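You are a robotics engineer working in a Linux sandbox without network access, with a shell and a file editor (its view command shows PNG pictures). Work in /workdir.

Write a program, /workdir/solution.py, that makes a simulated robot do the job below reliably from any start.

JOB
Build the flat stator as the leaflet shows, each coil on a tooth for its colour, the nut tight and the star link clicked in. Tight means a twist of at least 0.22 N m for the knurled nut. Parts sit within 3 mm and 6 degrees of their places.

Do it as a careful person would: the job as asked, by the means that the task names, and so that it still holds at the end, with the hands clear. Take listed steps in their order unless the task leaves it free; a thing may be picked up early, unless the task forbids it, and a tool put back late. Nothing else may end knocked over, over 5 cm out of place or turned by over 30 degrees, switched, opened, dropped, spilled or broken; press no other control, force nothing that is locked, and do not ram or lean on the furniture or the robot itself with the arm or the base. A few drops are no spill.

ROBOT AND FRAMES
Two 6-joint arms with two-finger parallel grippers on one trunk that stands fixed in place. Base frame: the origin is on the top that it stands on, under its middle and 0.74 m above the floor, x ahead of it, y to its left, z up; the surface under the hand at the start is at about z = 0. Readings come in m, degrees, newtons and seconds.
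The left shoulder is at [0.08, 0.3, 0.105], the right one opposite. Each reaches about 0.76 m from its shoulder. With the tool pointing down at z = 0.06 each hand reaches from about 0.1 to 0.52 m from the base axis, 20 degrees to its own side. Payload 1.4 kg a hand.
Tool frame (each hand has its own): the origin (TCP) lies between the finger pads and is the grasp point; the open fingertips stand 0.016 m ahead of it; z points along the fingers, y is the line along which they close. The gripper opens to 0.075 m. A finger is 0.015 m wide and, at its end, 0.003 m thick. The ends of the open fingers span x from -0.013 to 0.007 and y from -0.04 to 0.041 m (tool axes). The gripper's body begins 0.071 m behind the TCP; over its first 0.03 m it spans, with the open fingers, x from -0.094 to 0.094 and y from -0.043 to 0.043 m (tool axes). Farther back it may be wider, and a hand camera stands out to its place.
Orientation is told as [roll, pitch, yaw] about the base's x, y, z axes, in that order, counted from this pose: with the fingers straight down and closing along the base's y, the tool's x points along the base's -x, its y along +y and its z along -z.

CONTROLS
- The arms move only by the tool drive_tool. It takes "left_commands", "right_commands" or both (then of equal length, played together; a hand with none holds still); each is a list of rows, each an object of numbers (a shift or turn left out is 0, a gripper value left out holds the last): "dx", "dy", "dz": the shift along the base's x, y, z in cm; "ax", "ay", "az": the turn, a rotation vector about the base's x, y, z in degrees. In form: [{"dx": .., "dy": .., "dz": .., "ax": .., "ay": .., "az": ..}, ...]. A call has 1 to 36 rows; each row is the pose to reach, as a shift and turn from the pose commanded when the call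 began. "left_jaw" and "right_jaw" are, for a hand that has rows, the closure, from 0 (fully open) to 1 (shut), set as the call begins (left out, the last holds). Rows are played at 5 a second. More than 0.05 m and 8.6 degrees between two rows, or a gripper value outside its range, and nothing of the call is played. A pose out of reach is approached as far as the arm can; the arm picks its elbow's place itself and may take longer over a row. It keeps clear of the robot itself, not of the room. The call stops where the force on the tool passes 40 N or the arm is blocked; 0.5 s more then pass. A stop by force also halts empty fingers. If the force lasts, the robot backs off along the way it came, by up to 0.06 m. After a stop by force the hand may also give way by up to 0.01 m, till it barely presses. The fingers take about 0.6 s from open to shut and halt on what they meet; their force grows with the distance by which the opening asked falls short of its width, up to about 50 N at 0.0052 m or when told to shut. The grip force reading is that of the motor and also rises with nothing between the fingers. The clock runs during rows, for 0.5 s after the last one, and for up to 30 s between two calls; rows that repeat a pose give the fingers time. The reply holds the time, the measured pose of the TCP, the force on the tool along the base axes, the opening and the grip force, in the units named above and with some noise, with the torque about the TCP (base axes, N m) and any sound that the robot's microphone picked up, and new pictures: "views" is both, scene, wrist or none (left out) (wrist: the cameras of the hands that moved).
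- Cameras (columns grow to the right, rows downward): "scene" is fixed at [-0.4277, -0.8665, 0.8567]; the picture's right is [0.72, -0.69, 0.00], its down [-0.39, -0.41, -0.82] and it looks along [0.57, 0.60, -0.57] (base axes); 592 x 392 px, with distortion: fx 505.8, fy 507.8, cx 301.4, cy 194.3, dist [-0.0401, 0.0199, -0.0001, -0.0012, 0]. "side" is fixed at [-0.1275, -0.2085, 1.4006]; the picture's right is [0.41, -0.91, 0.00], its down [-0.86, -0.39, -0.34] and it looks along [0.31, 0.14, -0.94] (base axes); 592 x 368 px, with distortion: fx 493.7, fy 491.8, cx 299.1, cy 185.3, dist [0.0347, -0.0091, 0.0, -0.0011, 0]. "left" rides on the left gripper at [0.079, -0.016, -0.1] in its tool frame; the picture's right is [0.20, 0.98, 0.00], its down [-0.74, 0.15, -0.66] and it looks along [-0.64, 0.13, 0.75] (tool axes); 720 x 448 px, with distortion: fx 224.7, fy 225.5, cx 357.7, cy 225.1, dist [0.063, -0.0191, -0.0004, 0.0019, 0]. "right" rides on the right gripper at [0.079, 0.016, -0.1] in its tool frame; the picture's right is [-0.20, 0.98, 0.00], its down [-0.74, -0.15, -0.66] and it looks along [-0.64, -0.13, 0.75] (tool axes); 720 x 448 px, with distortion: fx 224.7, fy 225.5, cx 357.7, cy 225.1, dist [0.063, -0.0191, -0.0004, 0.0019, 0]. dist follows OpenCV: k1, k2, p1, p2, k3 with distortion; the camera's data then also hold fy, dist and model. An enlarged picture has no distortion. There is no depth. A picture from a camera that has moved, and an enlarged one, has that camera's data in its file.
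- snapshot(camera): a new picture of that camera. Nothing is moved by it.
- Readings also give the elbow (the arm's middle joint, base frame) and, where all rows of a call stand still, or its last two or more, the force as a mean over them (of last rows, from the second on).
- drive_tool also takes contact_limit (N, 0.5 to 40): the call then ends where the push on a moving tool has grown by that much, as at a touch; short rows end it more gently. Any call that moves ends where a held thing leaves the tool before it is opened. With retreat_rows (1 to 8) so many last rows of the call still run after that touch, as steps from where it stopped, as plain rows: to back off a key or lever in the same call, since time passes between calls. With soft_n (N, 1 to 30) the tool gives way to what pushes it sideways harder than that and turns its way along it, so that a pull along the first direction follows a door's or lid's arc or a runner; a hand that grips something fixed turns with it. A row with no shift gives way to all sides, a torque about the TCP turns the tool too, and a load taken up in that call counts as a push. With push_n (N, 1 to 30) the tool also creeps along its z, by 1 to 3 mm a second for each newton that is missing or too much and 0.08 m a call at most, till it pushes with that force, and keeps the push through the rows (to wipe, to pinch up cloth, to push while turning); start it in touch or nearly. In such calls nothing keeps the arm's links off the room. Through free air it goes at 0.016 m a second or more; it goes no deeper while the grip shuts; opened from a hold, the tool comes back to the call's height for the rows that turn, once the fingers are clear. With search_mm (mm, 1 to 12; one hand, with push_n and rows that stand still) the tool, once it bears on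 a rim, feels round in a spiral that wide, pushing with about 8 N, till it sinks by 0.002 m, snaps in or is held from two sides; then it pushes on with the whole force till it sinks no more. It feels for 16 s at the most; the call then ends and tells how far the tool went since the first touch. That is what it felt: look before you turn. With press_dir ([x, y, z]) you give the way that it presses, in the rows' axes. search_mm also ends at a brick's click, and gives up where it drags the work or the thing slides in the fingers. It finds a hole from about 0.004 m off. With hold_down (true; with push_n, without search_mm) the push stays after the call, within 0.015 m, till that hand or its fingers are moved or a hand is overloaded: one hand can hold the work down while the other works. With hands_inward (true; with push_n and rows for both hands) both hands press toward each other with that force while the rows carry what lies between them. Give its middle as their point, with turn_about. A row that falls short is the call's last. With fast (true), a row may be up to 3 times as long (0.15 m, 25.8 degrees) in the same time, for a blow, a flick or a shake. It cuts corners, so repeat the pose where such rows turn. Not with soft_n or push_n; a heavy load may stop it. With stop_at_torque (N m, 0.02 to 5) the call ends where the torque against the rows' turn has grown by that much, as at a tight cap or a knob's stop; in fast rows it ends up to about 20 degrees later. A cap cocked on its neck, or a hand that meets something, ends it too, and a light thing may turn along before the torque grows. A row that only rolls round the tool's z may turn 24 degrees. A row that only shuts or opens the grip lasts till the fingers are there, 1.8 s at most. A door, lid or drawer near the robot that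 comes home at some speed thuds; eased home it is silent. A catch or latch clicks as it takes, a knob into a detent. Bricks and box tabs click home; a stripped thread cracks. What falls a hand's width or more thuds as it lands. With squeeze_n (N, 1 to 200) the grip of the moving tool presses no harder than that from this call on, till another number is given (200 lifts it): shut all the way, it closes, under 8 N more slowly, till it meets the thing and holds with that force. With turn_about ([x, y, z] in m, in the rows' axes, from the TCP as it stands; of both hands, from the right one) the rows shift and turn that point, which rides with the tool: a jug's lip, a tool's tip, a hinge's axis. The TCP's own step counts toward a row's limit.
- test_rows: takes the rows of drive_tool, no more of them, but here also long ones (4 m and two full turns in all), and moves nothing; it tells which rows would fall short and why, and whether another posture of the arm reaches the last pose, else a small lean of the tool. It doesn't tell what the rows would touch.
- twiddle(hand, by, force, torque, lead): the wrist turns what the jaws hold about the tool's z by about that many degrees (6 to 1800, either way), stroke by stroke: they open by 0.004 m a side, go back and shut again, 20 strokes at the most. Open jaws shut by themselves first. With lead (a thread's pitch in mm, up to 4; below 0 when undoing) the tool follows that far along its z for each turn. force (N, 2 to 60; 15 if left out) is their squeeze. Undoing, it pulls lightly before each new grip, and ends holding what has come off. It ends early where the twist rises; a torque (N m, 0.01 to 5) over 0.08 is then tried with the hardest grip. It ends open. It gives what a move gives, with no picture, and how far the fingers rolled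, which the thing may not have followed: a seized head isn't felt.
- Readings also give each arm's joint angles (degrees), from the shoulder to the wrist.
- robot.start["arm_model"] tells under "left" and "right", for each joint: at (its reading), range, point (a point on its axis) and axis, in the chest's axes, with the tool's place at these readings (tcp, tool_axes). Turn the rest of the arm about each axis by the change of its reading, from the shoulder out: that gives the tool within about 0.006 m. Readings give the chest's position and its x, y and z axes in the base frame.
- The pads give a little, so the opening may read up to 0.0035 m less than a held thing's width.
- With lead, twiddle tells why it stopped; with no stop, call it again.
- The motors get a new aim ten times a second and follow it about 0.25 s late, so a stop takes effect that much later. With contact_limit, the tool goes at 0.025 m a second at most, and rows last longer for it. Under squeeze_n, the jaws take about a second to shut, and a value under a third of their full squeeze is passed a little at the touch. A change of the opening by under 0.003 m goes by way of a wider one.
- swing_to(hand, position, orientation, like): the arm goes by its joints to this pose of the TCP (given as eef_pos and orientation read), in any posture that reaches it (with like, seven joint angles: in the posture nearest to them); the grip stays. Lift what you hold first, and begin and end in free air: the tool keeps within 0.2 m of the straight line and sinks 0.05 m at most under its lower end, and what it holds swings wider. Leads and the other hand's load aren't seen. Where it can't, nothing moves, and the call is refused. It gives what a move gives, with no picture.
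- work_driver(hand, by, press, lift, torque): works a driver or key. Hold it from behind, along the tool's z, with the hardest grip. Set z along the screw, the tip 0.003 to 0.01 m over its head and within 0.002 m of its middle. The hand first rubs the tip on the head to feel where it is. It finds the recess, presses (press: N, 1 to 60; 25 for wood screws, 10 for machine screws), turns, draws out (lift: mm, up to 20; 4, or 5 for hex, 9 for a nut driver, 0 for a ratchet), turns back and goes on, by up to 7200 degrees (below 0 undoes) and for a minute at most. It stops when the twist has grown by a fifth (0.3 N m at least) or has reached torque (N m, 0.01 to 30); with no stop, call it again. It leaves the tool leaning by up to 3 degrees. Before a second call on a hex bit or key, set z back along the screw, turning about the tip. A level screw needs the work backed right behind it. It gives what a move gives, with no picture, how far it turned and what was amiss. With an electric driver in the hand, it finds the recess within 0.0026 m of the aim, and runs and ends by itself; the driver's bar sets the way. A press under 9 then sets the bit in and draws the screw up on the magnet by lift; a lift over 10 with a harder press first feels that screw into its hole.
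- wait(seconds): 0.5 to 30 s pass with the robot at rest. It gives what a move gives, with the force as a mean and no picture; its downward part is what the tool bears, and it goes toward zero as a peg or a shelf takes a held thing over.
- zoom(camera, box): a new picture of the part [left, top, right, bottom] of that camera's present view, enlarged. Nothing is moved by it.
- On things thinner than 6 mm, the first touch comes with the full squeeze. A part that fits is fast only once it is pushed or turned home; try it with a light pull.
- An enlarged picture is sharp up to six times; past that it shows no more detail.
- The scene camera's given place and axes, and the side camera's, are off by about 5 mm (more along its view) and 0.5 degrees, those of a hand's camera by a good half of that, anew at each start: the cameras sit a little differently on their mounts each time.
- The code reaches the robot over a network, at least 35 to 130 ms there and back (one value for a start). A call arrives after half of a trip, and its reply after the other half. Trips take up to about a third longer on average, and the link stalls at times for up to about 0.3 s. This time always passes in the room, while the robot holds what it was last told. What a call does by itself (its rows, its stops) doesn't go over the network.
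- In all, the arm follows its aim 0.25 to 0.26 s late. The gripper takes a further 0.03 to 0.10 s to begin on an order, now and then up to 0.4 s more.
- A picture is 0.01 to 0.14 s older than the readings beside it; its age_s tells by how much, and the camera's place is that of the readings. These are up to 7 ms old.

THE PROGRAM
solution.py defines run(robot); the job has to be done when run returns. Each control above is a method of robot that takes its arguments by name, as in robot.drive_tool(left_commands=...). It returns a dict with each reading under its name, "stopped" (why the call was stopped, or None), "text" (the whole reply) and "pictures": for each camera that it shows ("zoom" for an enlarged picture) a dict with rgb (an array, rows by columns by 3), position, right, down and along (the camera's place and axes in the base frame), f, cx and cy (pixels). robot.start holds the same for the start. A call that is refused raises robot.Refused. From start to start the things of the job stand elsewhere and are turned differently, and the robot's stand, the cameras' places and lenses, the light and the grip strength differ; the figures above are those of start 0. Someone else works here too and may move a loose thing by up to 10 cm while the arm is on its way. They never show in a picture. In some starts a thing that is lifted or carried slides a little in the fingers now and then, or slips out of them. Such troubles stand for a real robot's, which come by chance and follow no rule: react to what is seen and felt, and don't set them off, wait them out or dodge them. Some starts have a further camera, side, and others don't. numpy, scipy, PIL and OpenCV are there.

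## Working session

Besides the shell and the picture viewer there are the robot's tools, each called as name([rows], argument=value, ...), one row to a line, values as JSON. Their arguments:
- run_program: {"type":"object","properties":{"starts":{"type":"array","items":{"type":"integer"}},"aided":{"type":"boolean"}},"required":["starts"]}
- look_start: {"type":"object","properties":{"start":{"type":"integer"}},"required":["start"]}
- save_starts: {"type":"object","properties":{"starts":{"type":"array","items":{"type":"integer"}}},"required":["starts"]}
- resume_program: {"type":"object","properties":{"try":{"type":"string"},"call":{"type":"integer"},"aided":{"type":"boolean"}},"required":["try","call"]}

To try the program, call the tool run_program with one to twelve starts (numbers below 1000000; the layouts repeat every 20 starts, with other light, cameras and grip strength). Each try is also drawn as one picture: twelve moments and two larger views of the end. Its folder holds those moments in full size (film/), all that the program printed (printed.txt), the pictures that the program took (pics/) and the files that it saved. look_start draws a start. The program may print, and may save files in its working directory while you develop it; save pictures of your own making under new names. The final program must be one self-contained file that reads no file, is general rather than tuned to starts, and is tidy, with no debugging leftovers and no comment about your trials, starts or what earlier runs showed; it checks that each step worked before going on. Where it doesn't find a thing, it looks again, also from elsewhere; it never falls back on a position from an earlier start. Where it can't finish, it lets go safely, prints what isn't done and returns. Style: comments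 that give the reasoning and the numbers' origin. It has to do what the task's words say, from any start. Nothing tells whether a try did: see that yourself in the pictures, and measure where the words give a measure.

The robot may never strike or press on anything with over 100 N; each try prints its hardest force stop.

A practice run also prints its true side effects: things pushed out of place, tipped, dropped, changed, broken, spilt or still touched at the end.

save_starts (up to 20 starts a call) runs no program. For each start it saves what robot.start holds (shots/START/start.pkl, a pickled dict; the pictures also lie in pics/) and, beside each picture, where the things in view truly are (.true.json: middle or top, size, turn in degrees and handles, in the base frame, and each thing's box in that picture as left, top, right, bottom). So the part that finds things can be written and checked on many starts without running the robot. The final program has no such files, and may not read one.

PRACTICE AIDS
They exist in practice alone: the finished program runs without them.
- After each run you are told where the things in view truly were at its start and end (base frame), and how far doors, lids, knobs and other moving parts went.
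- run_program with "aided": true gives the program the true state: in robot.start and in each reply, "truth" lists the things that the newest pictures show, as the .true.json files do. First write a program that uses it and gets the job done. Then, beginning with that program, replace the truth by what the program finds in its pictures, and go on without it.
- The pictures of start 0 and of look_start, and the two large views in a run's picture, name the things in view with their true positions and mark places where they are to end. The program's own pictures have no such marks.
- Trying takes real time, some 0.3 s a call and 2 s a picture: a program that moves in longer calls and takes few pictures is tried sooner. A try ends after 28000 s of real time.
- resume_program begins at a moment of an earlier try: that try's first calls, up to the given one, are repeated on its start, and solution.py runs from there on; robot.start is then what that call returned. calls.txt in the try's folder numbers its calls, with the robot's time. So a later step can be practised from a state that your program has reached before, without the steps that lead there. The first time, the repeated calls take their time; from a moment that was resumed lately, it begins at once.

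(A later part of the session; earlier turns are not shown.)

```bash
cd /workdir; cat src/g_plan.py src/i_survey.py
```

```text
# ------------------------------------------------------- parts and planning

LIFT = 0.034        # clears every loose thing: the gloves, the highest, stand 26 mm
PAD = np.array([-3.0, 0, 12.0]) * MM        # middle of the part of the finger that grips, in the tool's frame


def grips_for(sides, tip_height, pitches, leans, middle=(0, 0)):
    """Ways to hold a part. `sides` are (yaw of the tool, width there); the fingertips end at tip_height (mm).

    A pitch turns the hand about its closing line, so the pads stay flat on the
    part. A lean tips that line; the part then rights itself in the fingers,
    which only does for fetching it from far out.
    """
    grips = []
    for (yaw, width), pitch, lean in itertools.product(sides, pitches, leans):
        rot = Rotation.from_euler("yxz", [pitch, lean, yaw], degrees=True).as_matrix() @ TOOL_DOWN
        tips = finger_points(width * MM, FINGER[:2])
        higher_tip = max(((tips * [1, s, 1]) @ rot[2]).min() for s in (1, -1))
        tool = pose([*(np.multiply(middle, MM) - (rot @ PAD)[:2]), tip_height * MM - higher_tip], rot)
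        grips.append(SimpleNamespace(tool=tool, width=width * MM, pitch=pitch, square=not (lean or any(middle)),
                                     cost=(pitch / 20) ** 2 + abs(lean) / 2 + 8 * any(middle)))
    return grips


def make_kind(name, shape, tiers, grips, seat_pitches):
    """`tiers` are the (outline, top) of the prisms that enclose the part, the widest first."""
    outline, height = tiers[0][0], tiers[-1][1] * MM
    corners = at_height(shrunk(outline, 2), 2)
    balls = np.vstack([beads(a, b, 2, math.ceil(norm(b - a) / 12) + 1)[1:]
                       for a, b in zip(corners, np.roll(corners, 1, axis=0))]) * MM
    return SimpleNamespace(name=name, shape=shape, balls=balls, height=height, round=len(outline) > 4,
                           radius=np.linalg.norm(outline, axis=1).max() * MM,
                           bulk=[block(tier, 0, top, 1) for tier, top in tiers], grips=grips,
                           seat_grips=[grip for grip in grips if grip.pitch in seat_pitches and grip.square])


def make_kinds():
    kinds, pitches, leans, round_yaws = {}, (0, -10, 10, -20, 20, -30, 30, -38), (0, -10, 10), range(0, 360, 20)
    # A coil's only parallel sides are its two ends, so the fingers close along its x.
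    # Where there is no room for that, they pinch one of its walls.
    grips = grips_for([(yaw, COIL.outer - COIL.inner) for yaw in (90, -90)], 11, pitches, leans)
    wall = COIL.outer - COIL.hole_outer
    for yaw, middle in ((90, (14.2, 0)), (20, (-2.1, 13.5)), (-20, (-2.1, -13.5))):
        grips += grips_for([(yaw, wall), (yaw + 180, wall)], 12.5, (-15, -30), leans, middle)
    outline = trapezium(COIL.inner, COIL.outer, COIL.half_inner, COIL.half_outer)
    for colour in COIL_KEYS:
        kinds[colour] = make_kind(colour + " coil", coil_shape(colour), [(outline, COIL.height)], grips, (0, -10, -20))
    grips = grips_for([(yaw, 2 * DISC.hub) for yaw in round_yaws], 5, (0, -15, 15, -30), (0,))
    tiers = [(circle(DISC.radius, 16), DISC.thickness), (circle(DISC.hub, 8), DISC.height)]
    kinds["disc"] = make_kind("clamp disc", disc_shape(), tiers, grips, (0, -15))
    grips = grips_for([(yaw, 2 * NUT.radius) for yaw in round_yaws], 3, (0, -15, 15, -30), (0,))
    kinds["nut"] = make_kind("knurled nut", nut_shape(), [(circle(NUT.radius, 12), NUT.height)], grips, (0,))
    sides = [(yaw, 2 * (LINK.half_x if yaw % 180 else LINK.half_y)) for yaw in (0, 90, 180, 270)]
    outline = trapezium(-LINK.half_x, LINK.half_x, LINK.half_y, LINK.half_y)
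    kinds["link"] = make_kind("star link", link_shape(), [(outline, LINK.height)],
                              grips_for(sides, 11, pitches, leans), (0,))
    return kinds


KINDS = make_kinds()
LEAFLET = SimpleNamespace(half=210, top=265, top_back=150, foot_back=193)       # an A3 sheet, 30 degrees from upright
BENCH = trapezium(-413, 387, 600, 600)      # from the stud; walls stand at its far and its left edge
FLOOR = np.array([[0, 0, 1.0, 0]])
MAST = lump(np.vstack([at_height(circle(36, 8), 80), at_height(circle(36, 8, (-120, 0)), 700)]) * MM)
ROBOT_BULK = [block(circle(52, 12), 0, 100, 8), MAST] + [
    block(circle(40, 12, foot[:2] / MM), 0, 100, 3) for foot in ARM_FOOT.values()]
CORE_BULK = [block(trapezium(CORE.plate_near, CORE.plate_far, CORE.plate_half, CORE.plate_half), 0, 7, 1),
             block(circle(79, 16), 0, CORE.rim_top, 1), block(circle(72, 16), 0, 37, 1),
             block(trapezium(-55, 62, 77, 73), 0, CORE.rim_top),        # the four posts that hold the core
             block(trapezium(-105, -75, 30, 30), 0, CORE.socket_top, 1), block(circle(7, 8), 0, CORE.stud_top, 1)]
WALLS = [np.array([[-1.0, 0, 0, (BENCH[2, 0] - 15) * MM]]), np.array([[0, -1.0, 0, (BENCH[2, 1] - 15) * MM]])]


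def leaflet_bulk(half_mm, margin):
    side = [(0, 0), (LEAFLET.top_back, LEAFLET.top), (LEAFLET.foot_back, 0)]
    return lump(np.array([[x, y, z] for x, z in side for y in (-half_mm, half_mm)]) * MM) - [0, 0, 0, margin]


class Part:
    def __init__(self, kind, frame):
        self.kind, self.pose = kind, frame
        self.seat = None        # its pose in the core's frame, once it is built in


class Bench:
    """What is known of the bench, and the choice of arm, grip and way."""

    def __init__(self, arms):
        self.arms, self.parts = arms, []
        self.core, self.leaflet = None, None

    def other(self, arm):
        return self.arms[1 - self.arms.index(arm)]

    def lumps(self, without=None):
        lumps = list(ROBOT_BULK)
        if self.core is not None:
            lumps += placed(CORE_BULK + WALLS, self.core)
        if self.leaflet is not None:
            lumps += placed([leaflet_bulk(LEAFLET.half, 0.008)], self.leaflet)
        elif self.core is not None:     # until it is found, as near behind the core's plate as it could stand
            lumps += placed([leaflet_bulk(320, 0.0)], self.core @ flat(CORE.plate_far * MM + 0.01, 0))
        for part in self.parts:
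            if part is not without and all(arm.load is not part for arm in self.arms):
                lumps += placed(part.kind.bulk, part.pose)
        return lumps

    def space(self, arm, without=None, floor=-0.002, parked=False):
        other = self.other(arm)
        joints = self.parking(other) if parked else other.joints
        return Space(arm.side, self.lumps(without) + [FLOOR - [0, 0, 0, floor]],
                     np.vstack(arm_balls(other.side, joints, other.balls())))

    def parking(self, arm):
        """Drawn in and swung outward, as far as the wall lets it."""
        space = Space(arm.side, self.lumps(), np.array([[0, 0, 9.0, 0.01]]))
        for swing in (50, 35, 20, 5):
            joints = HUB + [math.copysign(swing * DEG, ARM_FOOT[arm.side][1]), 0, 0, 0, 0, 0]
            balls = np.vstack(arm_balls(arm.side, joints, arm.balls())[:2])
            if (space.distances(balls[:, :3]) - balls[:, 3]).min() > 0.04:
                break
        return joints

    def go(self, arm, joints, width=None):
        """Move an arm through free air. It keeps above anything loose, which someone may have moved."""
        stops = self.space(arm, floor=0.026).route(arm.joints, joints, arm.balls(width))
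        if stops is None:
            raise Setback(f"no clear way for the {arm.side} arm")
        arm.travel(stops, width)

    def park(self, arm):
        joints = self.parking(arm)
        if abs(joints - arm.joints).max() > 5 * DEG:
            self.go(arm, joints)

    def reach(self, arm, tool, width=None):
        joints = arm.posture(tool)
        if joints is None:
            raise Setback(f"the {arm.side} arm does not reach that far")
        self.park(self.other(arm))
        self.go(arm, joints, width)

    @staticmethod
    def strain(arm, space, frame, grip, lifts):
        """How awkward it is to hold a part at these heights over a pose; infinite if it can't be done."""
        tool, hand = frame @ grip.tool, hand_balls(arm.side, round(grip.width / MM) + 12)
        way = [inverse(arm.side, raised(tool, lift)) for lift in lifts]
        room = min(arm.room(joints) for joints in way)
        if room < 3 * DEG:
            return math.inf
        clear = min(space.clearance(joints, hand) for joints in way)
        return math.inf if clear < 0 else grip.cost + 2 * max(0, 1 - room / (12 * DEG)) + 4 * max(0, 1 - clear / 0.006)

    def free_spots(self, part, arms):
        """Places to set a part down between two grips, the handiest for these arms first."""
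        spots = np.array([[x, y, 0.003] for x in np.arange(0.08, 0.5, 0.02) for y in np.arange(-0.4, 0.4, 0.02)])
        free = self.space(arms[0], part, floor=-1).distances(spots) - part.kind.radius
        ways = cdist(spots, [part.pose[:3, 3], self.core[:3, 3]]).sum(axis=1)
        spans = cdist(spots[:, :2], [ARM_FOOT[arm.side][:2] for arm in arms])
        costs = np.maximum(0, abs(spans - 0.32) - 0.08).sum(axis=1) + 0.1 * ways - 2 * np.minimum(free, 0.03)
        chosen = []
        for i in np.argsort(costs):
            if len(chosen) < 6 and free[i] > 0.008 and all(norm(spots[i] - spot) > 0.05 for spot in chosen):
                chosen.append(spots[i])
        return chosen

    def plan(self, part, seats, seating_arms):
        """The next move for a part: straight to one of its seats, or to a free spot for a better grip."""
        spaces = {arm: self.space(arm, part, parked=True) for arm in self.arms}

        def on_bench(arm, grip, frame):
            return self.strain(arm, spaces[arm], frame, grip, (0, LIFT))

        def at_seat(arm, grip, seat):
            # The room's lumps are too coarse for the last 15 mm, where the fingers dip in between the parts.
            return self.strain(arm, spaces[arm], self.core @ seat.pose, grip, (0.015, seat.entry + 0.012))

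        def possible(moves):
            return sorted((move for move in moves if move.cost < math.inf), key=lambda move: move.cost)

        picks = possible(Move(on_bench(arm, grip, part.pose), arm, grip, None, None)
                         for arm in self.arms for grip in part.kind.grips)
        puts = possible(Move(at_seat(arm, grip, seat), arm, grip, seat, None)
                        for arm in seating_arms for grip in part.kind.seat_grips for seat in seats)
        moves = possible(put._replace(cost=pick.cost + put.cost) for pick in picks for put in puts
                         if pick.arm is put.arm and pick.grip is put.grip)[:1]
        for first, second in itertools.product(self.arms, seating_arms):
            firsts = [pick for pick in picks if pick.arm is first][:8]
            seconds = list({id(put.grip): put for put in puts[::-1] if put.arm is second}.values())
            if not firsts or not seconds:
                continue
            least = firsts[0].cost + firsts[0].grip.cost + min(put.cost for put in seconds) + REGRIP_COST
            for spot, yaw in itertools.product(self.free_spots(part, (first, second)), range(0, 360, 30)):
                if moves and moves[0].cost <= least + 0.5:
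                    break
                frame = flat(spot[0], spot[1], 0, yaw * DEG)
                downs = possible(pick._replace(cost=pick.cost + on_bench(first, pick.grip, frame)) for pick in firsts)
                if downs:
                    up = min(put.cost + on_bench(second, put.grip, frame) for put in seconds)
                    moves = possible(moves + [downs[0]._replace(cost=downs[0].cost + up + REGRIP_COST, spot=frame)])[:1]
        return moves[0] if moves else None


Move = collections.namedtuple("Move", "cost arm grip seat spot")
REGRIP_COST = 6     # as much as pitching the hand by 35 degrees at both ends of a move


# --------------------------------------------------------------- surveying

FAR_VIEW = np.radians([0, -12, 4, -12, 0, 0])       # the camera, 0.3 m up, sees from 0.22 m off the arm's foot outward
NEAR_VIEW = np.radians([0, -17, 25, -8, 0, 0])      # here it sees down to the foot itself
STATIONS = [        # rounds of (posture, swing toward the middle of the bench in degrees)
    [(FAR_VIEW, 50), (FAR_VIEW, 20), (FAR_VIEW, -15), (NEAR_VIEW, -15), (NEAR_VIEW, 55)],
    [(NEAR_VIEW, -50), (NEAR_VIEW, 20), (NEAR_VIEW, 100), (FAR_VIEW, 65), (FAR_VIEW, 3), (FAR_VIEW, -40)]]


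class Survey:
    """Moves the hands' cameras about to find things."""

    def __init__(self, bench, eyes):
        self.bench, self.eyes = bench, eyes

    def stations(self, arm, stations):
        """Take the arm to each of these stations that it can reach."""
        for posture, swing in stations:
            joints = posture + [swing * DEG * -np.sign(ARM_FOOT[arm.side][1]), 0, 0, 0, 0, 0]
            if self.bench.space(arm).clearance(joints, arm.balls()) > 0.012:
                with contextlib.suppress(Setback):
                    self.bench.go(arm, joints)
                    yield

    def viewpoint(self, arm, point, turn, distance, leans=(0, 15, 30, 45)):
        """A clear pose with the point in the open part of the picture; `turn` is about the last joint's angle."""
        outward = point - ARM_FOOT[arm.side]
        sight = arm.mount[:3, 3] * [1, 0, 1] + distance * np.array([-math.sin(15 * DEG), 0, math.cos(15 * DEG)])
        space = self.bench.space(arm, floor=0.026, parked=True)
        for lean in leans:
            rot = (rot_z(math.atan2(outward[1], outward[0])) @ rot_of([0, -lean * DEG, 0])
                   @ rot_z(-turn * DEG) @ TOOL_DOWN)
            tool = pose(point - rot @ sight, rot)
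            joints = arm.posture(tool, 4 * DEG)
            if joints is not None and space.clearance(joints, arm.balls()) > 0.012:
                return tool
        return None

    def viewpoints(self, arm, point, turns, distance):
        """Take the arm to views of a point from several sides."""
        for turn in turns:
            tool = self.viewpoint(arm, point, turn, distance)
            if tool is not None:
                with contextlib.suppress(Setback):
                    self.bench.reach(arm, tool)
                    yield

    def find_core(self):
        """The core is the yardstick: flat on the bench and square to it, it shows each arm its joints' offsets."""
        bench, eyes = self.bench, self.eyes
        unsure = [arm for arm in bench.arms if not eyes.see_fingers(arm)]
        for arm in bench.arms:
            # Till the core tells where the walls are, the arms only swing inward.
            for _ in self.stations(arm, [(FAR_VIEW, 42), (FAR_VIEW, 22), (FAR_VIEW, 58), (NEAR_VIEW, 25), (NEAR_VIEW, 60)]):
                if arm in unsure and eyes.see_fingers(arm):
                    unsure.remove(arm)
                core = eyes.spot_core(arm)
                if core is not None:
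                    bench.core = core
                    eyes.calibrate()
                    break
            bench.go(arm, HUB)
        if bench.core is None:
            raise Setback("the core is nowhere to be seen")
        for arm in bench.arms:
            for _ in self.viewpoints(arm, bench.core[:3, 3] + UP * 0.025, (-90, -45, 0, 45, 90), 0.2):
                if eyes.see_core(arm, spread(8, 10, 2.5, 2.5)) is not None:
                    eyes.calibrate()

    def sweep(self, done):
        """Look over the bench with both arms, round by round, till done() holds."""
        for stations in STATIONS:
            for arm in self.bench.arms[::-1]:
                self.bench.park(self.bench.other(arm))
                for _ in self.stations(arm, stations):
                    self.eyes.spot_parts(arm)
            if done():
                return True
        return False
```

```bash
cd /workdir; cat src/h_eyes.py src/j_work.py src/k_job.py
```

```text
# ----------------------------------------------------------------- looking
# Only the hands' cameras are used: they err together with the hands, so what
# they measure close by is right for the hand, wherever its joints think it is.

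HAND_GREY = np.array([48.0, 48.0, 44.0])        # pictures are balanced so that the gripper's body has this colour
TINTS = {       # log(red / green) and log(blue / green), which shade leaves alone
    "bench": (-0.17, -0.22), "grey": (0.0, -0.09), "red": (0.98, -0.18), "yellow": (0.18, -1.16),
    "blue": (-0.47, 0.56), "link": (-0.53, -0.54), "disc": (0.13, -0.45), "nut": (0.27, -0.95),
    "copper": (0.55, -0.6)}
SOUGHT_TINTS = {"red": ["red"], "blue": ["blue"], "link": ["link"], "yellow": ["yellow", "nut"],
                "disc": ["disc"], "nut": ["yellow", "nut"]}


def tint_numbers(rgb):
    logs = np.log(cv2.GaussianBlur(rgb, (0, 0), 0.8) + 2)
    tints = (logs[..., [0, 2]] - logs[..., 1:2]).reshape(-1, 2)
    return cdist(tints, list(TINTS.values())).argmin(axis=1).reshape(rgb.shape[:2])


def tinted(numbers, names):
    return np.isin(numbers, [list(TINTS).index(name) for name in names])


def level(frame):
    return flat(*frame[:3, 3], yaw_of(frame))


class Eyes:
    MAP_CELL = 0.002
    MAP = np.stack(np.meshgrid(np.arange(-0.1, 0.8, MAP_CELL), np.arange(-0.8, 0.8, MAP_CELL), 0.0), axis=-1)[:, :, 0]

    def __init__(self, robot, bench):
        self.robot, self.bench = robot, bench
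        self.lenses = {arm: robot.start["pictures"][arm.side] for arm in bench.arms}
        self.gains = {arm: HAND_GREY / np.median(lens["rgb"][370:440, 320:400].reshape(-1, 3), axis=0)
                      for arm, lens in self.lenses.items()}
        self.core_shape = core_shape()
        self.mounts = {arm: (arm.mount, spread(3, 3, 0.25, 0.25)) for arm in bench.arms}
        self.sightings = []
        self.bare = np.zeros(self.MAP.shape[:2], bool)      # where the bench itself has been seen

    def zoom(self, arm, points, margin):
        """An enlarged picture of some points, with this much room (m) round them."""
        lens, points = self.lenses[arm], carry(inv(arm.camera), points)
        depth = np.maximum(points[:, 2:], 0.03)
        size = np.array(lens["rgb"].shape[1::-1])
        pixels = np.clip([lens["cx"], lens["cy"]] + lens["f"] * points[:, :2] / depth, 0, size)
        extent = np.ptp(pixels, axis=0) + 2 * margin * lens["f"] / depth.mean()
        half = size / 2 * np.clip((extent / size).max(), 1 / 6, 0.7)
        middle = np.clip((pixels.min(axis=0) + pixels.max(axis=0)) / 2, half, size - half)
        reply = self.robot.zoom(camera=arm.side, box=[int(v) for v in (*(middle - half), *(middle + half))])
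        return Picture(reply["pictures"]["zoom"], self.gains[arm])

    def blockers(self, arm, sought):
        """What may hide a part (or, given None, the core), in the camera's frame."""
        lumps = placed(hand_lumps(round(arm.width / MM)), arm.tool)
        if sought is not None:
            lumps += placed(self.core_shape.lumps, self.bench.core)
        for part in self.bench.parts:
            if part is not sought and (part is arm.load or part.seat):
                lumps += placed(part.kind.shape.lumps, arm.tool @ arm.held if part is arm.load else part.pose)
        return placed(lumps, inv(arm.camera))

    def match(self, arm, picture, shape, guesses, doubt, blockers):
        """The best fit of a shape, from guesses at its pose in the base frame."""
        frames = [inv(arm.camera) @ guess for guess in guesses]
        scale = picture.f / max(frames[0][2, 3], 0.03)
        reach = 2 * doubt[0] * scale
        if doubt[0] > 1.5 * MM:
            slid = sorted((slide_shape(picture, shape, frame, reach, blockers) for frame in frames),
                          key=lambda found: -found[1])
            frames, reach = [frame for frame, _ in slid[:3]], 3 * MM * scale
        fits = [fit_shape(picture, shape, frame, doubt, np.clip(reach, 4, 30), blockers) for frame in frames]
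        fit = max(fits, key=lambda fit: fit.share)
        trace_fit(shape, fit, blockers)
        fit.seen, fit.pose = fit.pose, arm.camera @ fit.pose
        return fit

    def see_fingers(self, arm):
        """Measure how the camera sits on its mount: the fingertips' place in the tool's frame is known."""
        shape = fingertip_shape(arm.width)
        picture = self.zoom(arm, carry(arm.tool, shape.rows[:, :3]), 0.015)
        given = inv(camera_mount(arm.side))
        slid, _ = slide_shape(picture, shape, given, 45)
        fit = fit_shape(picture, shape, pose(slid[:3, 3], given[:3, :3]), spread(3, 3, 0.15, 0.15), 20, (), given)
        trace_fit(shape, fit, ())
        if fit.share > 0.75:
            arm.mount = inv(fit.pose)
            self.mounts[arm] = arm.mount, spread(0.7, 0.7, 0.25, 0.25)
        return fit.share > 0.75

    def see_core(self, arm, doubt=spread(3, 3, 0.5, 0.5), guess=None):
        """The core's pose as this arm now sees it, or None. Sightings from new postures are kept."""
        guess = self.bench.core if guess is None else guess
        outline = np.vstack([at_height(circle(CORE.rim_out, 12), CORE.rim_top), [CORE.block_near, 0, CORE.socket_top]])
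        picture = self.zoom(arm, carry(guess, outline * MM), 2 * doubt[0])
        turns = (0,) if doubt[5] < 2 * DEG else (-5, 0, 5)
        fit = self.match(arm, picture, self.core_shape, [guess @ flat(0, 0, 0, turn * DEG) for turn in turns],
                         doubt, self.blockers(arm, None))
        if fit.share < 0.6 or fit.found < 50:
            return None
        if all(abs(seen.angles - arm.angles).max() > 12 * DEG for seen in self.sightings if seen.side == arm.side):
            # The joints' free play blurs each sighting by about 0.7 mm and 0.15 degrees.
            blur = np.linalg.inv(fit.firmness + np.eye(6)) + np.diag(spread(0.7, 0.7, 0.15, 0.15) ** 2)
            self.sightings.append(SimpleNamespace(side=arm.side, angles=arm.angles, seen=fit.seen,
                                                  fine=arm.reading @ inv(forward(arm.side, arm.angles)),
                                                  weights=np.linalg.inv(np.linalg.cholesky(blur))))
        return fit.pose

    def calibrate(self):
        """The joint offsets, camera mounts and place of the core that explain all sightings of it best."""
        arms = self.bench.arms
        doubts = np.concatenate([np.append(np.full(6, 1.5 * DEG), self.mounts[arm][1]) for arm in arms]
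                                + [[0.05, 0.05, 0.3 * DEG]])
        start = self.bench.core[:2, 3].copy()

        def unpack(units):
            values = units * doubts
            own = {arm.side: (row[:6], nudged(self.mounts[arm][0], row[6:]))
                   for arm, row in zip(arms, values[:24].reshape(2, 12))}
            return own, flat(*(start + values[24:26]), 0, values[26])

        def misfits(units):
            own, core = unpack(units)
            out = [units]
            for s in self.sightings:
                offsets, mount = own[s.side]
                out.append(s.weights @ own_gap(core, s.fine @ forward(s.side, s.angles + offsets) @ mount @ s.seen))
            return np.concatenate(out)

        best = least_squares(misfits, np.zeros(len(doubts)), max_nfev=6)
        best = least_squares(misfits, best.x, loss="soft_l1", f_scale=3, max_nfev=4)
        own, self.bench.core = unpack(best.x)
        for arm in arms:
            arm.offsets, arm.mount = own[arm.side]
        trace("cal", len(self.sightings), np.std(best.fun), self.bench.core[:2, 3] / MM, [a.offsets / DEG for a in arms])

    def see_part(self, arm, part, guess, doubt, picture=None):
        """A part's pose near a guess, or None. If its turn is much in doubt, all turns are tried."""
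        kind = part.kind
        picture = picture or self.zoom(arm, carry(guess, kind.shape.rows[:, :3]), 0.004 + 2 * doubt[0])
        turns = (0,) if kind.round or doubt[5] < 20 * DEG else range(0, 360, 12)
        fit = self.match(arm, picture, kind.shape, [guess @ flat(0, 0, 0, turn * DEG) for turn in turns],
                         doubt, self.blockers(arm, part))
        return fit.pose if fit.share > 0.6 and fit.found > 25 else None

    def map_tints(self, arm, heights):
        """One wide picture laid on level planes at these heights, as tint numbers; -1 where it shows nothing."""
        picture = Picture(self.robot.snapshot(camera=arm.side)["pictures"][arm.side], self.gains[arm])
        numbers, maps = np.int16(tint_numbers(picture.rgb)), []
        for mirror in ([1, 1, 1], [1, -1, 1]):
            finger = picture.pixels(carry(inv(arm.mount), finger_points(arm.width, FINGER) * mirror))
            cv2.fillConvexPoly(numbers, cv2.convexHull(np.int32(finger)), -1)
        for height in heights:
            points = carry(inv(arm.camera), self.MAP + UP * height)
            pixels = picture.pixels(points)
            steep = arm.camera[2, 3] - height > 0.35 * np.linalg.norm(points, axis=2)
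            columns, rows = np.clip(pixels.round(), 0, picture.size - 1).astype(int).transpose(2, 0, 1)
            maps.append(np.where(picture.shows(pixels) & steep, numbers[rows, columns], -1))
        return maps

    def spot_core(self, arm):
        """Find the core by its tan rim round a grey inside, and make sure of it in an enlarged picture."""
        numbers, = self.map_tints(arm, [CORE.rim_top * MM])
        radii = np.hypot(*np.mgrid[-50:51, -50:51]) * self.MAP_CELL / MM
        rim, inside = np.float32(abs(radii - CORE.rim_in - 3) < 5), np.float32(radii < CORE.rim_in - 8)
        scores = (cv2.filter2D(np.float32(tinted(numbers, ["disc", "nut"])), -1, rim / rim.sum() - inside / inside.sum())
                  * cv2.filter2D(np.float32(tinted(numbers, ["grey", "bench"])), -1, inside / inside.sum()))
        for _ in range(3):
            place = self.MAP[np.unravel_index(scores.argmax(), scores.shape)]
            core = self.see_core(arm, spread(12, 20, 4, 4), flat(*place)) if scores.max() > 0.1 else None
            if core is not None:
                return flat(*core[:2, 3])
            scores[np.linalg.norm(self.MAP - place, axis=2) < 0.04] = 0
        return None

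    def spot_leaflet(self):
        """Its foot is the one oblong of its size behind the core where no bench shows. Needs bench on three sides."""
        # Only large patches count as bench; there is some green in the leaflet's pictures, too.
        _, patches = cv2.connectedComponents(cv2.medianBlur(np.uint8(self.bare), 5))
        bare, cell = np.float32((patches > 0) & (np.bincount(patches.ravel())[patches] > 2000)), self.MAP_CELL / MM
        pivot = (self.bench.core[:2, 3] + [0.25, 0] - self.MAP[0, 0, :2]) / self.MAP_CELL
        along, across = np.meshgrid(np.arange(-60, 61) * cell + LEAFLET.foot_back / 2, np.arange(-115, 116) * cell)
        near = (along > 0) & (along < 50)
        masks = [near & (abs(across) < LEAFLET.half), (along < 0) & (abs(across) < LEAFLET.half),
                 near & (across > LEAFLET.half), near & (across < -LEAFLET.half)]
        best, found = 0.0, None
        for yaw in np.arange(-15, 15.5, 1.0):
            turn = cv2.getRotationMatrix2D(tuple(pivot), yaw, 1.0)
            turn[:, 2] += 200 - pivot
            patch = cv2.warpAffine(bare, turn, (400, 400))
            inside, *sides = (cv2.filter2D(patch, -1, np.float32(mask / mask.sum()))[115:286, 140:261] for mask in masks)
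            scores = np.where(np.min(sides, axis=0) > 0.3, sum(sides) - 10 * inside, 0)
            if scores.max() > best:
                row, column = np.unravel_index(scores.argmax(), scores.shape)
                best, found = scores.max(), flat(*(self.bench.core[:2, 3] + [0.25, 0]), 0, yaw * DEG) @ flat(
                    ((column - 60) * cell - LEAFLET.foot_back / 2) * MM, (row - 85) * cell * MM)
        return found

    def spot_parts(self, arm):
        """Look at each patch of a part's colour that isn't explained yet, and keep the parts that prove real."""
        bench = self.bench
        floor, numbers = self.map_tints(arm, [0.0, 0.012])
        self.bare |= tinted(floor, ["bench"])
        leaflet = self.spot_leaflet()
        bench.leaflet = bench.leaflet if leaflet is None else leaflet
        prints = placed([leaflet_bulk(LEAFLET.half, 0.0)], inv(arm.camera) @ (
            bench.core @ flat(0.17, 0) if bench.leaflet is None else bench.leaflet))
        for name, tints in SOUGHT_TINTS.items():
            kind = KINDS[name]
            mask = cv2.morphologyEx(np.uint8(tinted(numbers, tints)), cv2.MORPH_CLOSE, np.ones((5, 5), np.uint8))
            _, _, stats, middles = cv2.connectedComponentsWithStats(mask)
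            for area, middle in zip(stats[1:, cv2.CC_STAT_AREA], middles[1:]):
                place = self.MAP[0, 0] + [*(middle * self.MAP_CELL), 0]
                on_bench = carry(inv(bench.core), place)[:2] / MM
                if (not 0.6 < area * (self.MAP_CELL / kind.radius) ** 2 < 7
                        or (on_bench < BENCH[0]).any() or (on_bench > BENCH[2]).any()
                        or norm(on_bench + [10, 0]) < CORE.rim_out + 15
                        or hidden(carry(inv(arm.camera), [place + UP * 0.012]), prints)[0]
                        or any(norm(part.pose[:2, 3] - place[:2]) < part.kind.radius + 0.004 for part in bench.parts)):
                    continue
                part = Part(kind, flat(*place))
                seen = self.see_part(arm, part, part.pose, spread(8, 3, 1, 30))
                if seen is not None and abs(seen[2, 3]) < 0.015:
                    part.pose = self.grounded(arm, seen)
                    bench.parts.append(part)

    @staticmethod
    def grounded(arm, frame):
        """A pose slid along the line of sight until it stands on the bench."""
        eye = arm.camera[:3, 3]
        return flat(*(eye + (frame[:3, 3] - eye) * eye[2] / (eye[2] - frame[2, 3])), yaw_of(frame))


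# ---------------------------------------------------------------- handling

SQUEEZE = 30        # N
JAW_PLAY = 0.012    # the jaws open this much wider than the part when they go down round it
Seat = collections.namedtuple("Seat", "pose entry")     # in the core's frame; how high over it the part first engages


class Handler:
    """Picks parts up and puts them down, guided by what the hand's camera sees."""

    def __init__(self, bench, eyes):
        self.bench, self.eyes = bench, eyes

    def pick(self, part, arm, grip):
        bench, opening = self.bench, grip.width + JAW_PLAY
        bench.reach(arm, raised(part.pose @ grip.tool, LIFT), opening)
        doubt = spread(7, 4, 1.5, 6)
        for _ in range(3):
            seen = self.eyes.see_part(arm, part, part.pose, doubt)
            if seen is None:
                bench.parts.remove(part)
                raise Setback(f"the {part.kind.name} is not where it was")
            trace("pick", part.kind.name, arm.side, grip.pitch, mmdeg(gap(part.pose, seen)))
            part.pose, doubt = self.turned_like(part, level(seen), part.pose), spread(2, 3, 1.5, 3)
            miss = gap(arm.tool, raised(part.pose @ grip.tool, LIFT))
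            if norm(miss[:2]) < 0.002 and norm(miss[3:]) < 3 * DEG:
                break
            arm.glide(raised(part.pose @ grip.tool, LIFT))
        arm.glide(part.pose @ grip.tool)
        trace(" down", mmdeg(gap(part.pose @ grip.tool, arm.tool)), arm.force)
        arm.jaws(0, squeeze_n=SQUEEZE)
        trace(" shut", arm.width / MM, arm.force)
        if abs(arm.width - grip.width + 0.001) > 0.003:
            raise Setback(f"the fingers missed the {part.kind.name}")
        arm.load, arm.held = part, inv(grip.tool)
        arm.rise(LIFT)
        self.see_load(arm, spread(2, 2, 6, 6))
        trace(" held", arm.width / MM, mmdeg(gap(inv(grip.tool), arm.held)))

    @staticmethod
    def turned_like(part, frame, model):
        """A round part has no turn of its own, so it is given the one that suits."""
        return frame @ flat(0, 0, 0, yaw_of(inv(frame) @ model)) if part.kind.round else frame

    def see_load(self, arm, doubt=spread(1.6, 1.6, 4, 4)):
        """Measure how the part sits in the fingers; it may have slid."""
        part, guess = arm.load, arm.tool @ arm.held
        seen = self.eyes.see_part(arm, part, guess, doubt)
        if seen is None:
            raise Setback(f"the {part.kind.name} has slipped")
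        arm.held = inv(arm.tool) @ self.turned_like(part, seen, guess)

    def off_seat(self, arm, seat):
        """The seat as the arm sees it now, and how the held part lies from it."""
        self.see_load(arm)
        core = self.eyes.see_core(arm)
        if core is None:
            raise Setback("the core can't be made out")
        held = arm.tool @ arm.held
        goal = self.turned_like(arm.load, core @ seat.pose, held)
        return goal, own_gap(goal, held)

    def line_up(self, arm, seat, height):
        """Bring the held part to this height over its seat, and return the seat's pose.

        Each move ends some 0.6 mm off at random, so small errors are only partly made good.
        """
        for attempt in range(10):
            goal, off = self.off_seat(arm, seat)
            trace(" line", mmdeg(off), arm.force)
            if (norm(off[:2]) < 0.0006 + 0.00005 * attempt and abs(off[2] - height) < 0.0015
                    and norm(off[3:]) < 1.2 * DEG):
                return goal
            tool = raised(goal, height) @ inv(arm.held)
            miss = gap(arm.tool, tool)
            arm.glide(tool if norm(miss[:3]) > 0.003 else moved(arm.aim, 0.7 * miss), 0.004)
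        raise Setback(f"the {arm.load.kind.name} won't line up")

    def let_go(self, arm, play=0.006):
        arm.load.pose = arm.tool @ arm.held
        arm.jaws(arm.width + play)
        arm.load = None

    def set_down(self, arm, spot):
        part = arm.load
        self.bench.reach(arm, raised(spot, LIFT) @ inv(arm.held))
        self.see_load(arm)
        arm.glide(raised(spot, 0.005) @ inv(arm.held))
        arm.glide(raised(spot, -0.002) @ inv(arm.held), 0.002)
        trace(" set", mmdeg(gap(spot, arm.tool @ arm.held)), arm.force)
        self.let_go(arm, JAW_PLAY)
        part.pose = level(part.pose)
        arm.rise(LIFT)

    def enter(self, arm, seat, depth):
        """Start the held part on to its seat, this deep. If it catches on the edge, it is lifted and aimed anew."""
        self.bench.reach(arm, raised(self.bench.core @ seat.pose, seat.entry + 0.012) @ inv(arm.held))
        for _ in range(5):
            goal = self.line_up(arm, seat, seat.entry + 0.003)
            arm.rise(seat.entry - depth - self.height(arm, goal), 0.0015)
            trace(" enter", mmdeg(own_gap(goal, arm.tool @ arm.held)), arm.force)
            if self.height(arm, goal) < seat.entry - depth / 2:
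                return goal
            arm.rise(depth + 0.003)
        raise Setback(f"the {arm.load.kind.name} won't go on")

    @staticmethod
    def height(arm, goal):
        return (arm.tool @ arm.held)[2, 3] - goal[2, 3]

    def slip_on(self, arm, seat):
        goal = self.enter(arm, seat, 0.007)
        arm.rise(-0.001 - self.height(arm, goal), 0.004, contact_limit=12)
        trace(" home", mmdeg(own_gap(goal, arm.tool @ arm.held)), arm.force)
        self.leave(arm, seat)

    def leave(self, arm, seat):
        part = arm.load
        self.let_go(arm)
        part.seat = seat
        arm.rise(0.018, 0.005)
        arm.rise(0.018, width=0.06)
        core = self.eyes.see_core(arm)
        seen = self.eyes.see_part(arm, part, core @ seat.pose, spread(0.5, 2, 2, 2))
        if seen is not None:
            trace(" seated", mmdeg(own_gap(core @ seat.pose, seen)))
        part.pose = self.bench.core @ seat.pose
        self.eyes.calibrate()


# ------------------------------------------------------------------ the job

def make_seats():
    """The leaflet's steps in their order: red on the tooth by the socket, then yellow and blue anticlockwise."""
    seats = {colour: [Seat(flat(0, 0, 0, tooth_angle(tooth)) @ flat(0.05, 0, 0.014), 0.0233) for tooth in range(i, 9, 3)]
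             for i, colour in enumerate(("red", "yellow", "blue"))}
    seats["disc"] = [Seat(flat(0, 0, 0.034, yaw * DEG), 0.0245) for yaw in range(0, 360, 20)]
    seats["nut"] = [Seat(flat(0, 0, 0.049, yaw * DEG), 0.0095) for yaw in range(0, 360, 20)]
    seats["link"] = [Seat(flat(-0.0911, 0, 0.0206), 0.0067)]
    return seats


SEATS = make_seats()


class Job:
    def __init__(self, robot):
        self.bench = Bench([Arm(robot, "left"), Arm(robot, "right")])
        self.eyes = Eyes(robot, self.bench)
        self.survey, self.handler = Survey(self.bench, self.eyes), Handler(self.bench, self.eyes)

    def fetch(self, name):
        B, H = self.bench, self.handler
        while True:
            seats = [seat for seat in SEATS[name] if all(part.seat is not seat for part in B.parts)]
            M = [(B.plan(p, seats, B.arms), p) for p in B.parts if p.kind is KINDS[name] and not p.seat]
            m, p = min((m for m in M if m[0]), key=lambda m: m[0].cost)
            H.pick(p, m.arm, m.grip)
            if m.seat:
                return m
            H.set_down(m.arm, m.spot)


def run(robot):
    job = Job(robot)
    job.survey.find_core()
    job.survey.sweep(lambda: len(job.bench.parts) >= 12 and job.bench.leaflet is not None)
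    trace_state(job)
    for name in ["red"] * 3 + ["yellow"] * 3 + ["blue"] * 3 + ["disc"]:
        while True:
            try:
                m = job.fetch(name)
                break
            except Setback as e:
                trace("SETBACK", e)
                if "not where" not in str(e): raise
        job.handler.slip_on(m.arm, m.seat)
        trace_state(job)
```

```bash
cd /workdir; cat dev/devlib.py dev/mk.sh dev/mkres.sh dev/fits.py dev/found.py dev/replay.py dev/util.py
```

```text
import pickle as _pk, time as _tm
np.set_printoptions(precision=1,suppress=True,linewidth=200)
_L=None
class _Log:
    def __init__(s,robot):
        s._r=robot; s.start=robot.start; s.Refused=robot.Refused; s.calls=[('start',{},s._strip(robot.start))]; s.fits=[]; s.lines=[]; s.states={}
    def _strip(s,r):
        o=dict(r); o['pictures']={c:{k:v for k,v in p.items() if k!='rgb'} for c,p in r.get('pictures',{}).items()}; return o
    def __getattr__(s,name):
        def f(**kw):
            try: r=getattr(s._r,name)(**kw)
            except s.Refused as e:
                s.calls.append((name,kw,{'refused':str(e)})); trace('REFUSED',e); raise
            s.calls.append((name,kw,s._strip(r))); return r
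        return f
def _fmt(v):
    if isinstance(v,(float,np.floating)): return f'{v:.2f}'
    if isinstance(v,list): return ' '.join(map(_fmt,v))
    return str(v)
def mmdeg(g): return np.asarray(g)/np.repeat([MM,DEG],3)
def trace(*a):
    if _L: _L.lines.append(f'{len(_L.calls)-1} '+' '.join(map(_fmt,a)))
def trace_fit(shape,fit,blockers):
    if _L: _L.fits.append((len(_L.calls)-1,vars(shape),fit.pose.copy(),fit.share,fit.found,[b.astype(np.float32) for b in blockers]))
_main=run
def run(robot):
    global _L
    _L=_Log(robot);t=_tm.time();c=_tm.process_time()
    try: _main(_L)
    finally:
        _pk.dump(_L.calls,open('log.pkl','wb'));_pk.dump(_L.fits,open('fits.pkl','wb'));open('trace.txt','w').write('\n'.join(_L.lines)+'\n')
        print(f'calls {len(_L.calls)} wall {_tm.time()-t:.0f} cpu {_tm.process_time()-c:.0f}')
import io as _io, base64 as _b64, zlib as _z
def _named():
    d={k:v for k,v in globals().items() if isinstance(v,type) and v.__module__==__name__}
    d.update({('K',k):v for k,v in KINDS.items()});d.update({('S',k,i):s for k,v in SEATS.items() for i,s in enumerate(v)});d['robot']=_L
    return d
def trace_state(job):
    N={id(v):k for k,v in _named().items()}
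    class P(_pk.Pickler):
        def persistent_id(s,o):
            if isinstance(o,np.ndarray) and o.dtype==np.uint8 and o.ndim==3: return ('Z',o.shape)
            return N.get(id(o))
    f=_io.BytesIO();P(f).dump(job);_L.states[len(_L.calls)-1]=_b64.b64encode(_z.compress(f.getvalue()));_pk.dump(_L.states,open('states.pkl','wb'));trace('STATE')
    if len(_L.states)==1:
        B=job.bench;_pk.dump(dict(core=B.core,leaflet=B.leaflet,parts=[(p.kind.name,p.pose) for p in B.parts]),open('found.pkl','wb'))
def load_state(b):
    N=_named()
    class U(_pk.Unpickler):
        def persistent_load(s,k): return np.zeros(k[1],np.uint8) if k[0]=='Z' else N[k]
    return U(_io.BytesIO(_z.decompress(_b64.b64decode(b)))).load()
#!/bin/bash
# development build: sources + optional experiment + logging
cd /workdir; cat src/[a-y]_*.py $@ dev/devlib.py > solution.py; python3 -m py_compile solution.py; dev/mklib.sh
#!/bin/bash
# mkres.sh RUN CALL exp/file.py : build for resume_program; the experiment calls load_state(STATE)
cd /workdir; python3 -c "
import pickle;print('STATE=',pickle.load(open('runs/$1/states.pkl','rb'))[$2])" > /tmp/state.py; dev/mk.sh /tmp/state.py $3
"""fits.py RUN [list | call numbers...] : draw the fits of a try"""
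from util import *;import lib
def load(d):
    R=loadrun(d);F=pickle.load(open(d+'/fits.pkl','rb'));out=[]
    for i,sv,P,share,found,bl in F:
        j=i
        while R[j-1][4] is None: j-=1
        S=lib.Shape(1);vars(S).update(sv);out.append(dict(i=i,shape=S,pose=P,share=share,found=found,bl=bl,file=R[j-1][4],side=R[j-1][1]['camera'],last=R[j-1][3],kind=kind(S)))
    return out
def kind(S):
    n=set(S.names)
    if 'rim' in n: return 'core'
    if 'finger' in n: return 'finger'
    if 'flange' in n: return min(lib.COIL_KEYS,key=lambda c:lib.norm(S.rows[0,12:15]-lib.COIL_KEYS[c]))
    return 'disc' if 'hub' in n else 'link' if 'stripe' in n else 'nut'
if __name__=='__main__':
    F=load(glob.glob('/workdir/runs/'+sys.argv[1])[0])
    if len(sys.argv)==2: print(' '.join(f"{f['i']}:{f['kind'][:3]}{f['share']:.2f}/{f['found']}" for f in F))
    else:
        ims=[]
        for i in map(int,sys.argv[2:]):
            G=[f for f in F if f['i']==i];im=draw(lib.Picture(loadpic(G[0]['file'])),[(f['shape'],f['pose'],f['bl']) for f in G])
            cv2.putText(im,f"{i} "+' '.join(f"{f['kind']} {f['share']:.2f}" for f in G),(5,22),0,.8,(255,255,255),2);ims.append(im)
        n=len(ims);mont(ims,'/workdir/dev/m.png',2 if n in(2,4) else min(n,3),720 if n<3 else 600 if n==4 else 480)
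from util import *;from lib import *;from layouts import things
for d in sorted(glob.glob(f'/workdir/runs/{sys.argv[1]}*')):
    if not os.path.exists(d+'/found.pkl'): print(d,'none');continue
    F=pickle.load(open(d+'/found.pkl','rb'));o=[]
    for t in things(int(d.split('start')[1])%20):
        c=np.array(t['centre'][:2]);n=t['name']
        if n=='stator core': o.insert(0,f"core{((F['core'][:2,3]-c-[.013,0])/MM).round(1)}")
        elif n=='leaflet': o.insert(0,'leaf'+(str(mmdeg(gap(flat(*c,0,t['yaw']*DEG+math.pi/2)@flat(-.0965,0),F['leaflet']))[[0,1,5]].round()) if F['leaflet'] is not None else 'NONE'))
        elif n!='work gloves':
            e=min([(norm(p[:2,3]-c)/MM,wrap(yaw_of(p)-t['yaw']*DEG-(n=='star link')*math.pi/2)/DEG) for k,p in F['parts'] if n in k]+[(99,0)])
            o.append(f'{e[0]:.0f}'+(f'/{e[1]:.0f}' if n in('coil','star link') else '') if e[0]<20 else f'MISS {n}{c}')
    print(d[14:],len(F['parts']),*o)
from util import *
class End(BaseException): pass
class Replay:
    class Refused(Exception): pass
    def __init__(s,d,upto=10**9):
        d=glob.glob('/workdir/runs/'+d)[0];s.R=loadrun(d);s.i=0;s.upto=min(upto,len(s.R));s.start=pickle.load(open(d+'/log.pkl','rb'))[0][2]
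        for c,p in s.start['pictures'].items(): p['rgb']=cv2.imread(f'{d}/pics/000_{c}.png')[:,:,::-1].copy()
    def __getattr__(s,name):
        def f(**kw):
            if s.i>=s.upto: raise End()
            n,k,r,last,file=s.R[s.i];s.i+=1
            if n!=name: print('diverged at',s.i,n,name);raise End()
            if 'refused' in r: raise s.Refused(r['refused'])
            r=dict(r)
            if file: r['pictures']={c:dict(p,rgb=cv2.imread(file)[:,:,::-1].copy()) for c,p in r['pictures'].items()}
            return r
        return f
import json,glob,pickle,cv2,numpy as np,os,sys
from mont import mont
np.set_printoptions(precision=2,suppress=True,linewidth=170)
def loadpic(f):
    p=json.load(open(f[:-4]+'.json'))
    p={k:(np.array(v) if isinstance(v,list) else v) for k,v in p.items()}
    p['rgb']=cv2.imread(f)[:,:,::-1].copy();p['file']=f
    return p
def loadrun(d):
    """list of (call name, kwargs, reply, last readings, picture file)"""
    C=pickle.load(open(d+'/log.pkl','rb'));F=sorted([f for f in glob.glob(d+'/pics/*.png') if not os.path.basename(f).startswith('000_')],key=lambda f:int(os.path.basename(f).split('_')[0]))
    out=[];last=C[0][2];k=0
    for n,kw,r in C[1:]:
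        if 'right_eef_pos' in r: last=r
        f=None
        if r.get('pictures'): f=F[k];k+=len(r['pictures'])
        out.append((n,kw,r,last,f))
    return out
def pj(p,X):
    d=np.asarray(X)-p['position'];z=d@p['along']
    return np.stack([p['cx']+p['f']*(d@p['right'])/z,p['cy']+p['f']*(d@p['down'])/z],-1)
def rect(p,O,U,V,ur,vr,s,grid=10,gain=1.6):
    """picture laid on the plane O+uU+vV; ranges in mm, s px per mm, v upward"""
    u=np.arange(ur[0],ur[1],1/s);v=np.arange(vr[1],vr[0],-1/s);uu,vv=np.meshgrid(u,v)
    m=pj(p,np.array(O)+uu[...,None]*1e-3*np.array(U)+vv[...,None]*1e-3*np.array(V)).astype(np.float32)
    im=np.clip(cv2.remap(p['rgb'][:,:,::-1],m[...,0]-.5,m[...,1]-.5,cv2.INTER_CUBIC)*float(gain),0,255).astype(np.uint8);o=im.copy()
    for a in range(-1000,1000,grid):
        x=int(round((a-ur[0])*s));y=int(round((vr[1]-a)*s))
        cv2.line(o,(x,0),(x,5000),(255,255,0),1);cv2.line(o,(0,y),(5000,y),(255,255,0),1)
    im=cv2.addWeighted(im,.8,o,.2,0)
    for a in range(-1000,1000,grid*2):
        x=int(round((a-ur[0])*s));y=int(round((vr[1]-a)*s))
        cv2.putText(im,str(a),(x-8,12),0,.4,(255,255,255));cv2.putText(im,str(a),(0,y+4),0,.4,(255,255,255))
    return im
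def draw(pic,items,scale=1,gain=1.3,im=None):
    import lib
    if im is None: im=cv2.resize(np.clip(pic.rgb[:,:,::-1]*gain,0,255).astype(np.uint8),None,fx=scale,fy=scale,interpolation=cv2.INTER_CUBIC)
    for shape,frame,bl in items:
        rows=shape.rows[lib.edges_in_view(pic,shape,frame,bl)]
        if not len(rows): continue
        px,n,_=lib.edge_geometry(pic,rows,frame);o,s=lib.nearest_edges(pic,px,n,rows[:,12:],2)
        for p,a,b in zip(px,o,s):
            cv2.circle(im,tuple(int(v) for v in np.round(((p+.5)*scale-.5)*16)),14,(0,255,0) if b>0 and abs(a)<1 else (255,0,255),-1,cv2.LINE_AA,4)
    return im
def cam_nom(side):
    import lib
    s=1 if side=='right' else -1
    r=np.array([-0.2028*s,0.9792,0]);a=np.array([-0.6432,-0.1332*s,0.754]);a/=lib.norm(a);r-=a*(a@r);r/=lib.norm(r)
    return lib.pose((0.0785,0.0163*s,-0.1005),np.array([r,np.cross(a,r),a]).T)
def readpose(L,s):
    import lib
    return lib.pose(L[s+'_eef_pos'],lib.Rotation.from_euler('xyz',L[s+'_orientation'],degrees=True).as_matrix()@lib.TOOL_DOWN)
def commands(R):
    import lib
    cmd={};out=[]
    for n,kw,r,last,f in R:
        if n=='swing_to': cmd[kw['hand']]=readpose({'a_eef_pos':kw['position'],'a_orientation':kw['orientation']},'a')
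        if n=='drive_tool':
            for s in cmd:
                if s+'_commands' in kw:
                    w=kw[s+'_commands'][-1];cmd[s]=lib.moved(cmd[s],np.array([w.get(k,0) for k in ('dx','dy','dz','ax','ay','az')])*[.01,.01,.01,lib.DEG,lib.DEG,lib.DEG])
        out.append(dict(cmd))
    return out
def plot(panels,out,cols=3,w=420,h=220):
    ims=[]
    for title,series in panels:
        im=np.full((h,w,3),255,np.uint8);X=np.concatenate([s[0] for s in series]);Y=np.concatenate([s[1] for s in series])
        x0,x1,y0,y1=X.min(),X.max()+1e-9,Y.min(),Y.max()+1e-9
        for k,s in enumerate(series):
            col=[(200,0,0),(0,0,220),(0,150,0),(0,140,220),(160,0,160),(0,0,0)][k%6]
            P=np.c_[40+(np.array(s[0])-x0)/(x1-x0)*(w-50),h-20-(np.array(s[1])-y0)/(y1-y0)*(h-40)].astype(int)
            for p in P: cv2.circle(im,tuple(int(v) for v in p),2,col,-1)
            if len(s)>2: cv2.polylines(im,[P.astype(np.int32)],False,col,1)
        for t,p in ((title,(60,12)),(f'{y1:.2f}',(0,24)),(f'{y0:.2f}',(0,h-20)),(f'{x0:.2f}',(35,h-4)),(f'{x1:.2f}',(w-50,h-4))): cv2.putText(im,t,p,0,.4,(0,0,0))
        ims.append(im)
    mont(ims,out,cols)
def track(d):
    """(call number, side, kwargs, command, reply) of each drive"""
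    import lib
    d=glob.glob('/workdir/runs/'+d)[0];C=pickle.load(open(d+'/log.pkl','rb'));cmd={s:readpose(C[0][2],s) for s in('left','right')};out=[]
    for i,(n,kw,r) in enumerate(C):
        for s in cmd:
            if n=='drive_tool' and s+'_commands' in kw and 'refused' not in r:
                w=kw[s+'_commands'][-1];cmd[s]=lib.moved(cmd[s],np.array([w.get(k,0) for k in ('dx','dy','dz','ax','ay','az')])*[.01,.01,.01,lib.DEG,lib.DEG,lib.DEG])
                out.append((i,s,kw,cmd[s],r))
                if r['stopped']: cmd[s]=readpose(r,s)
    return out
```

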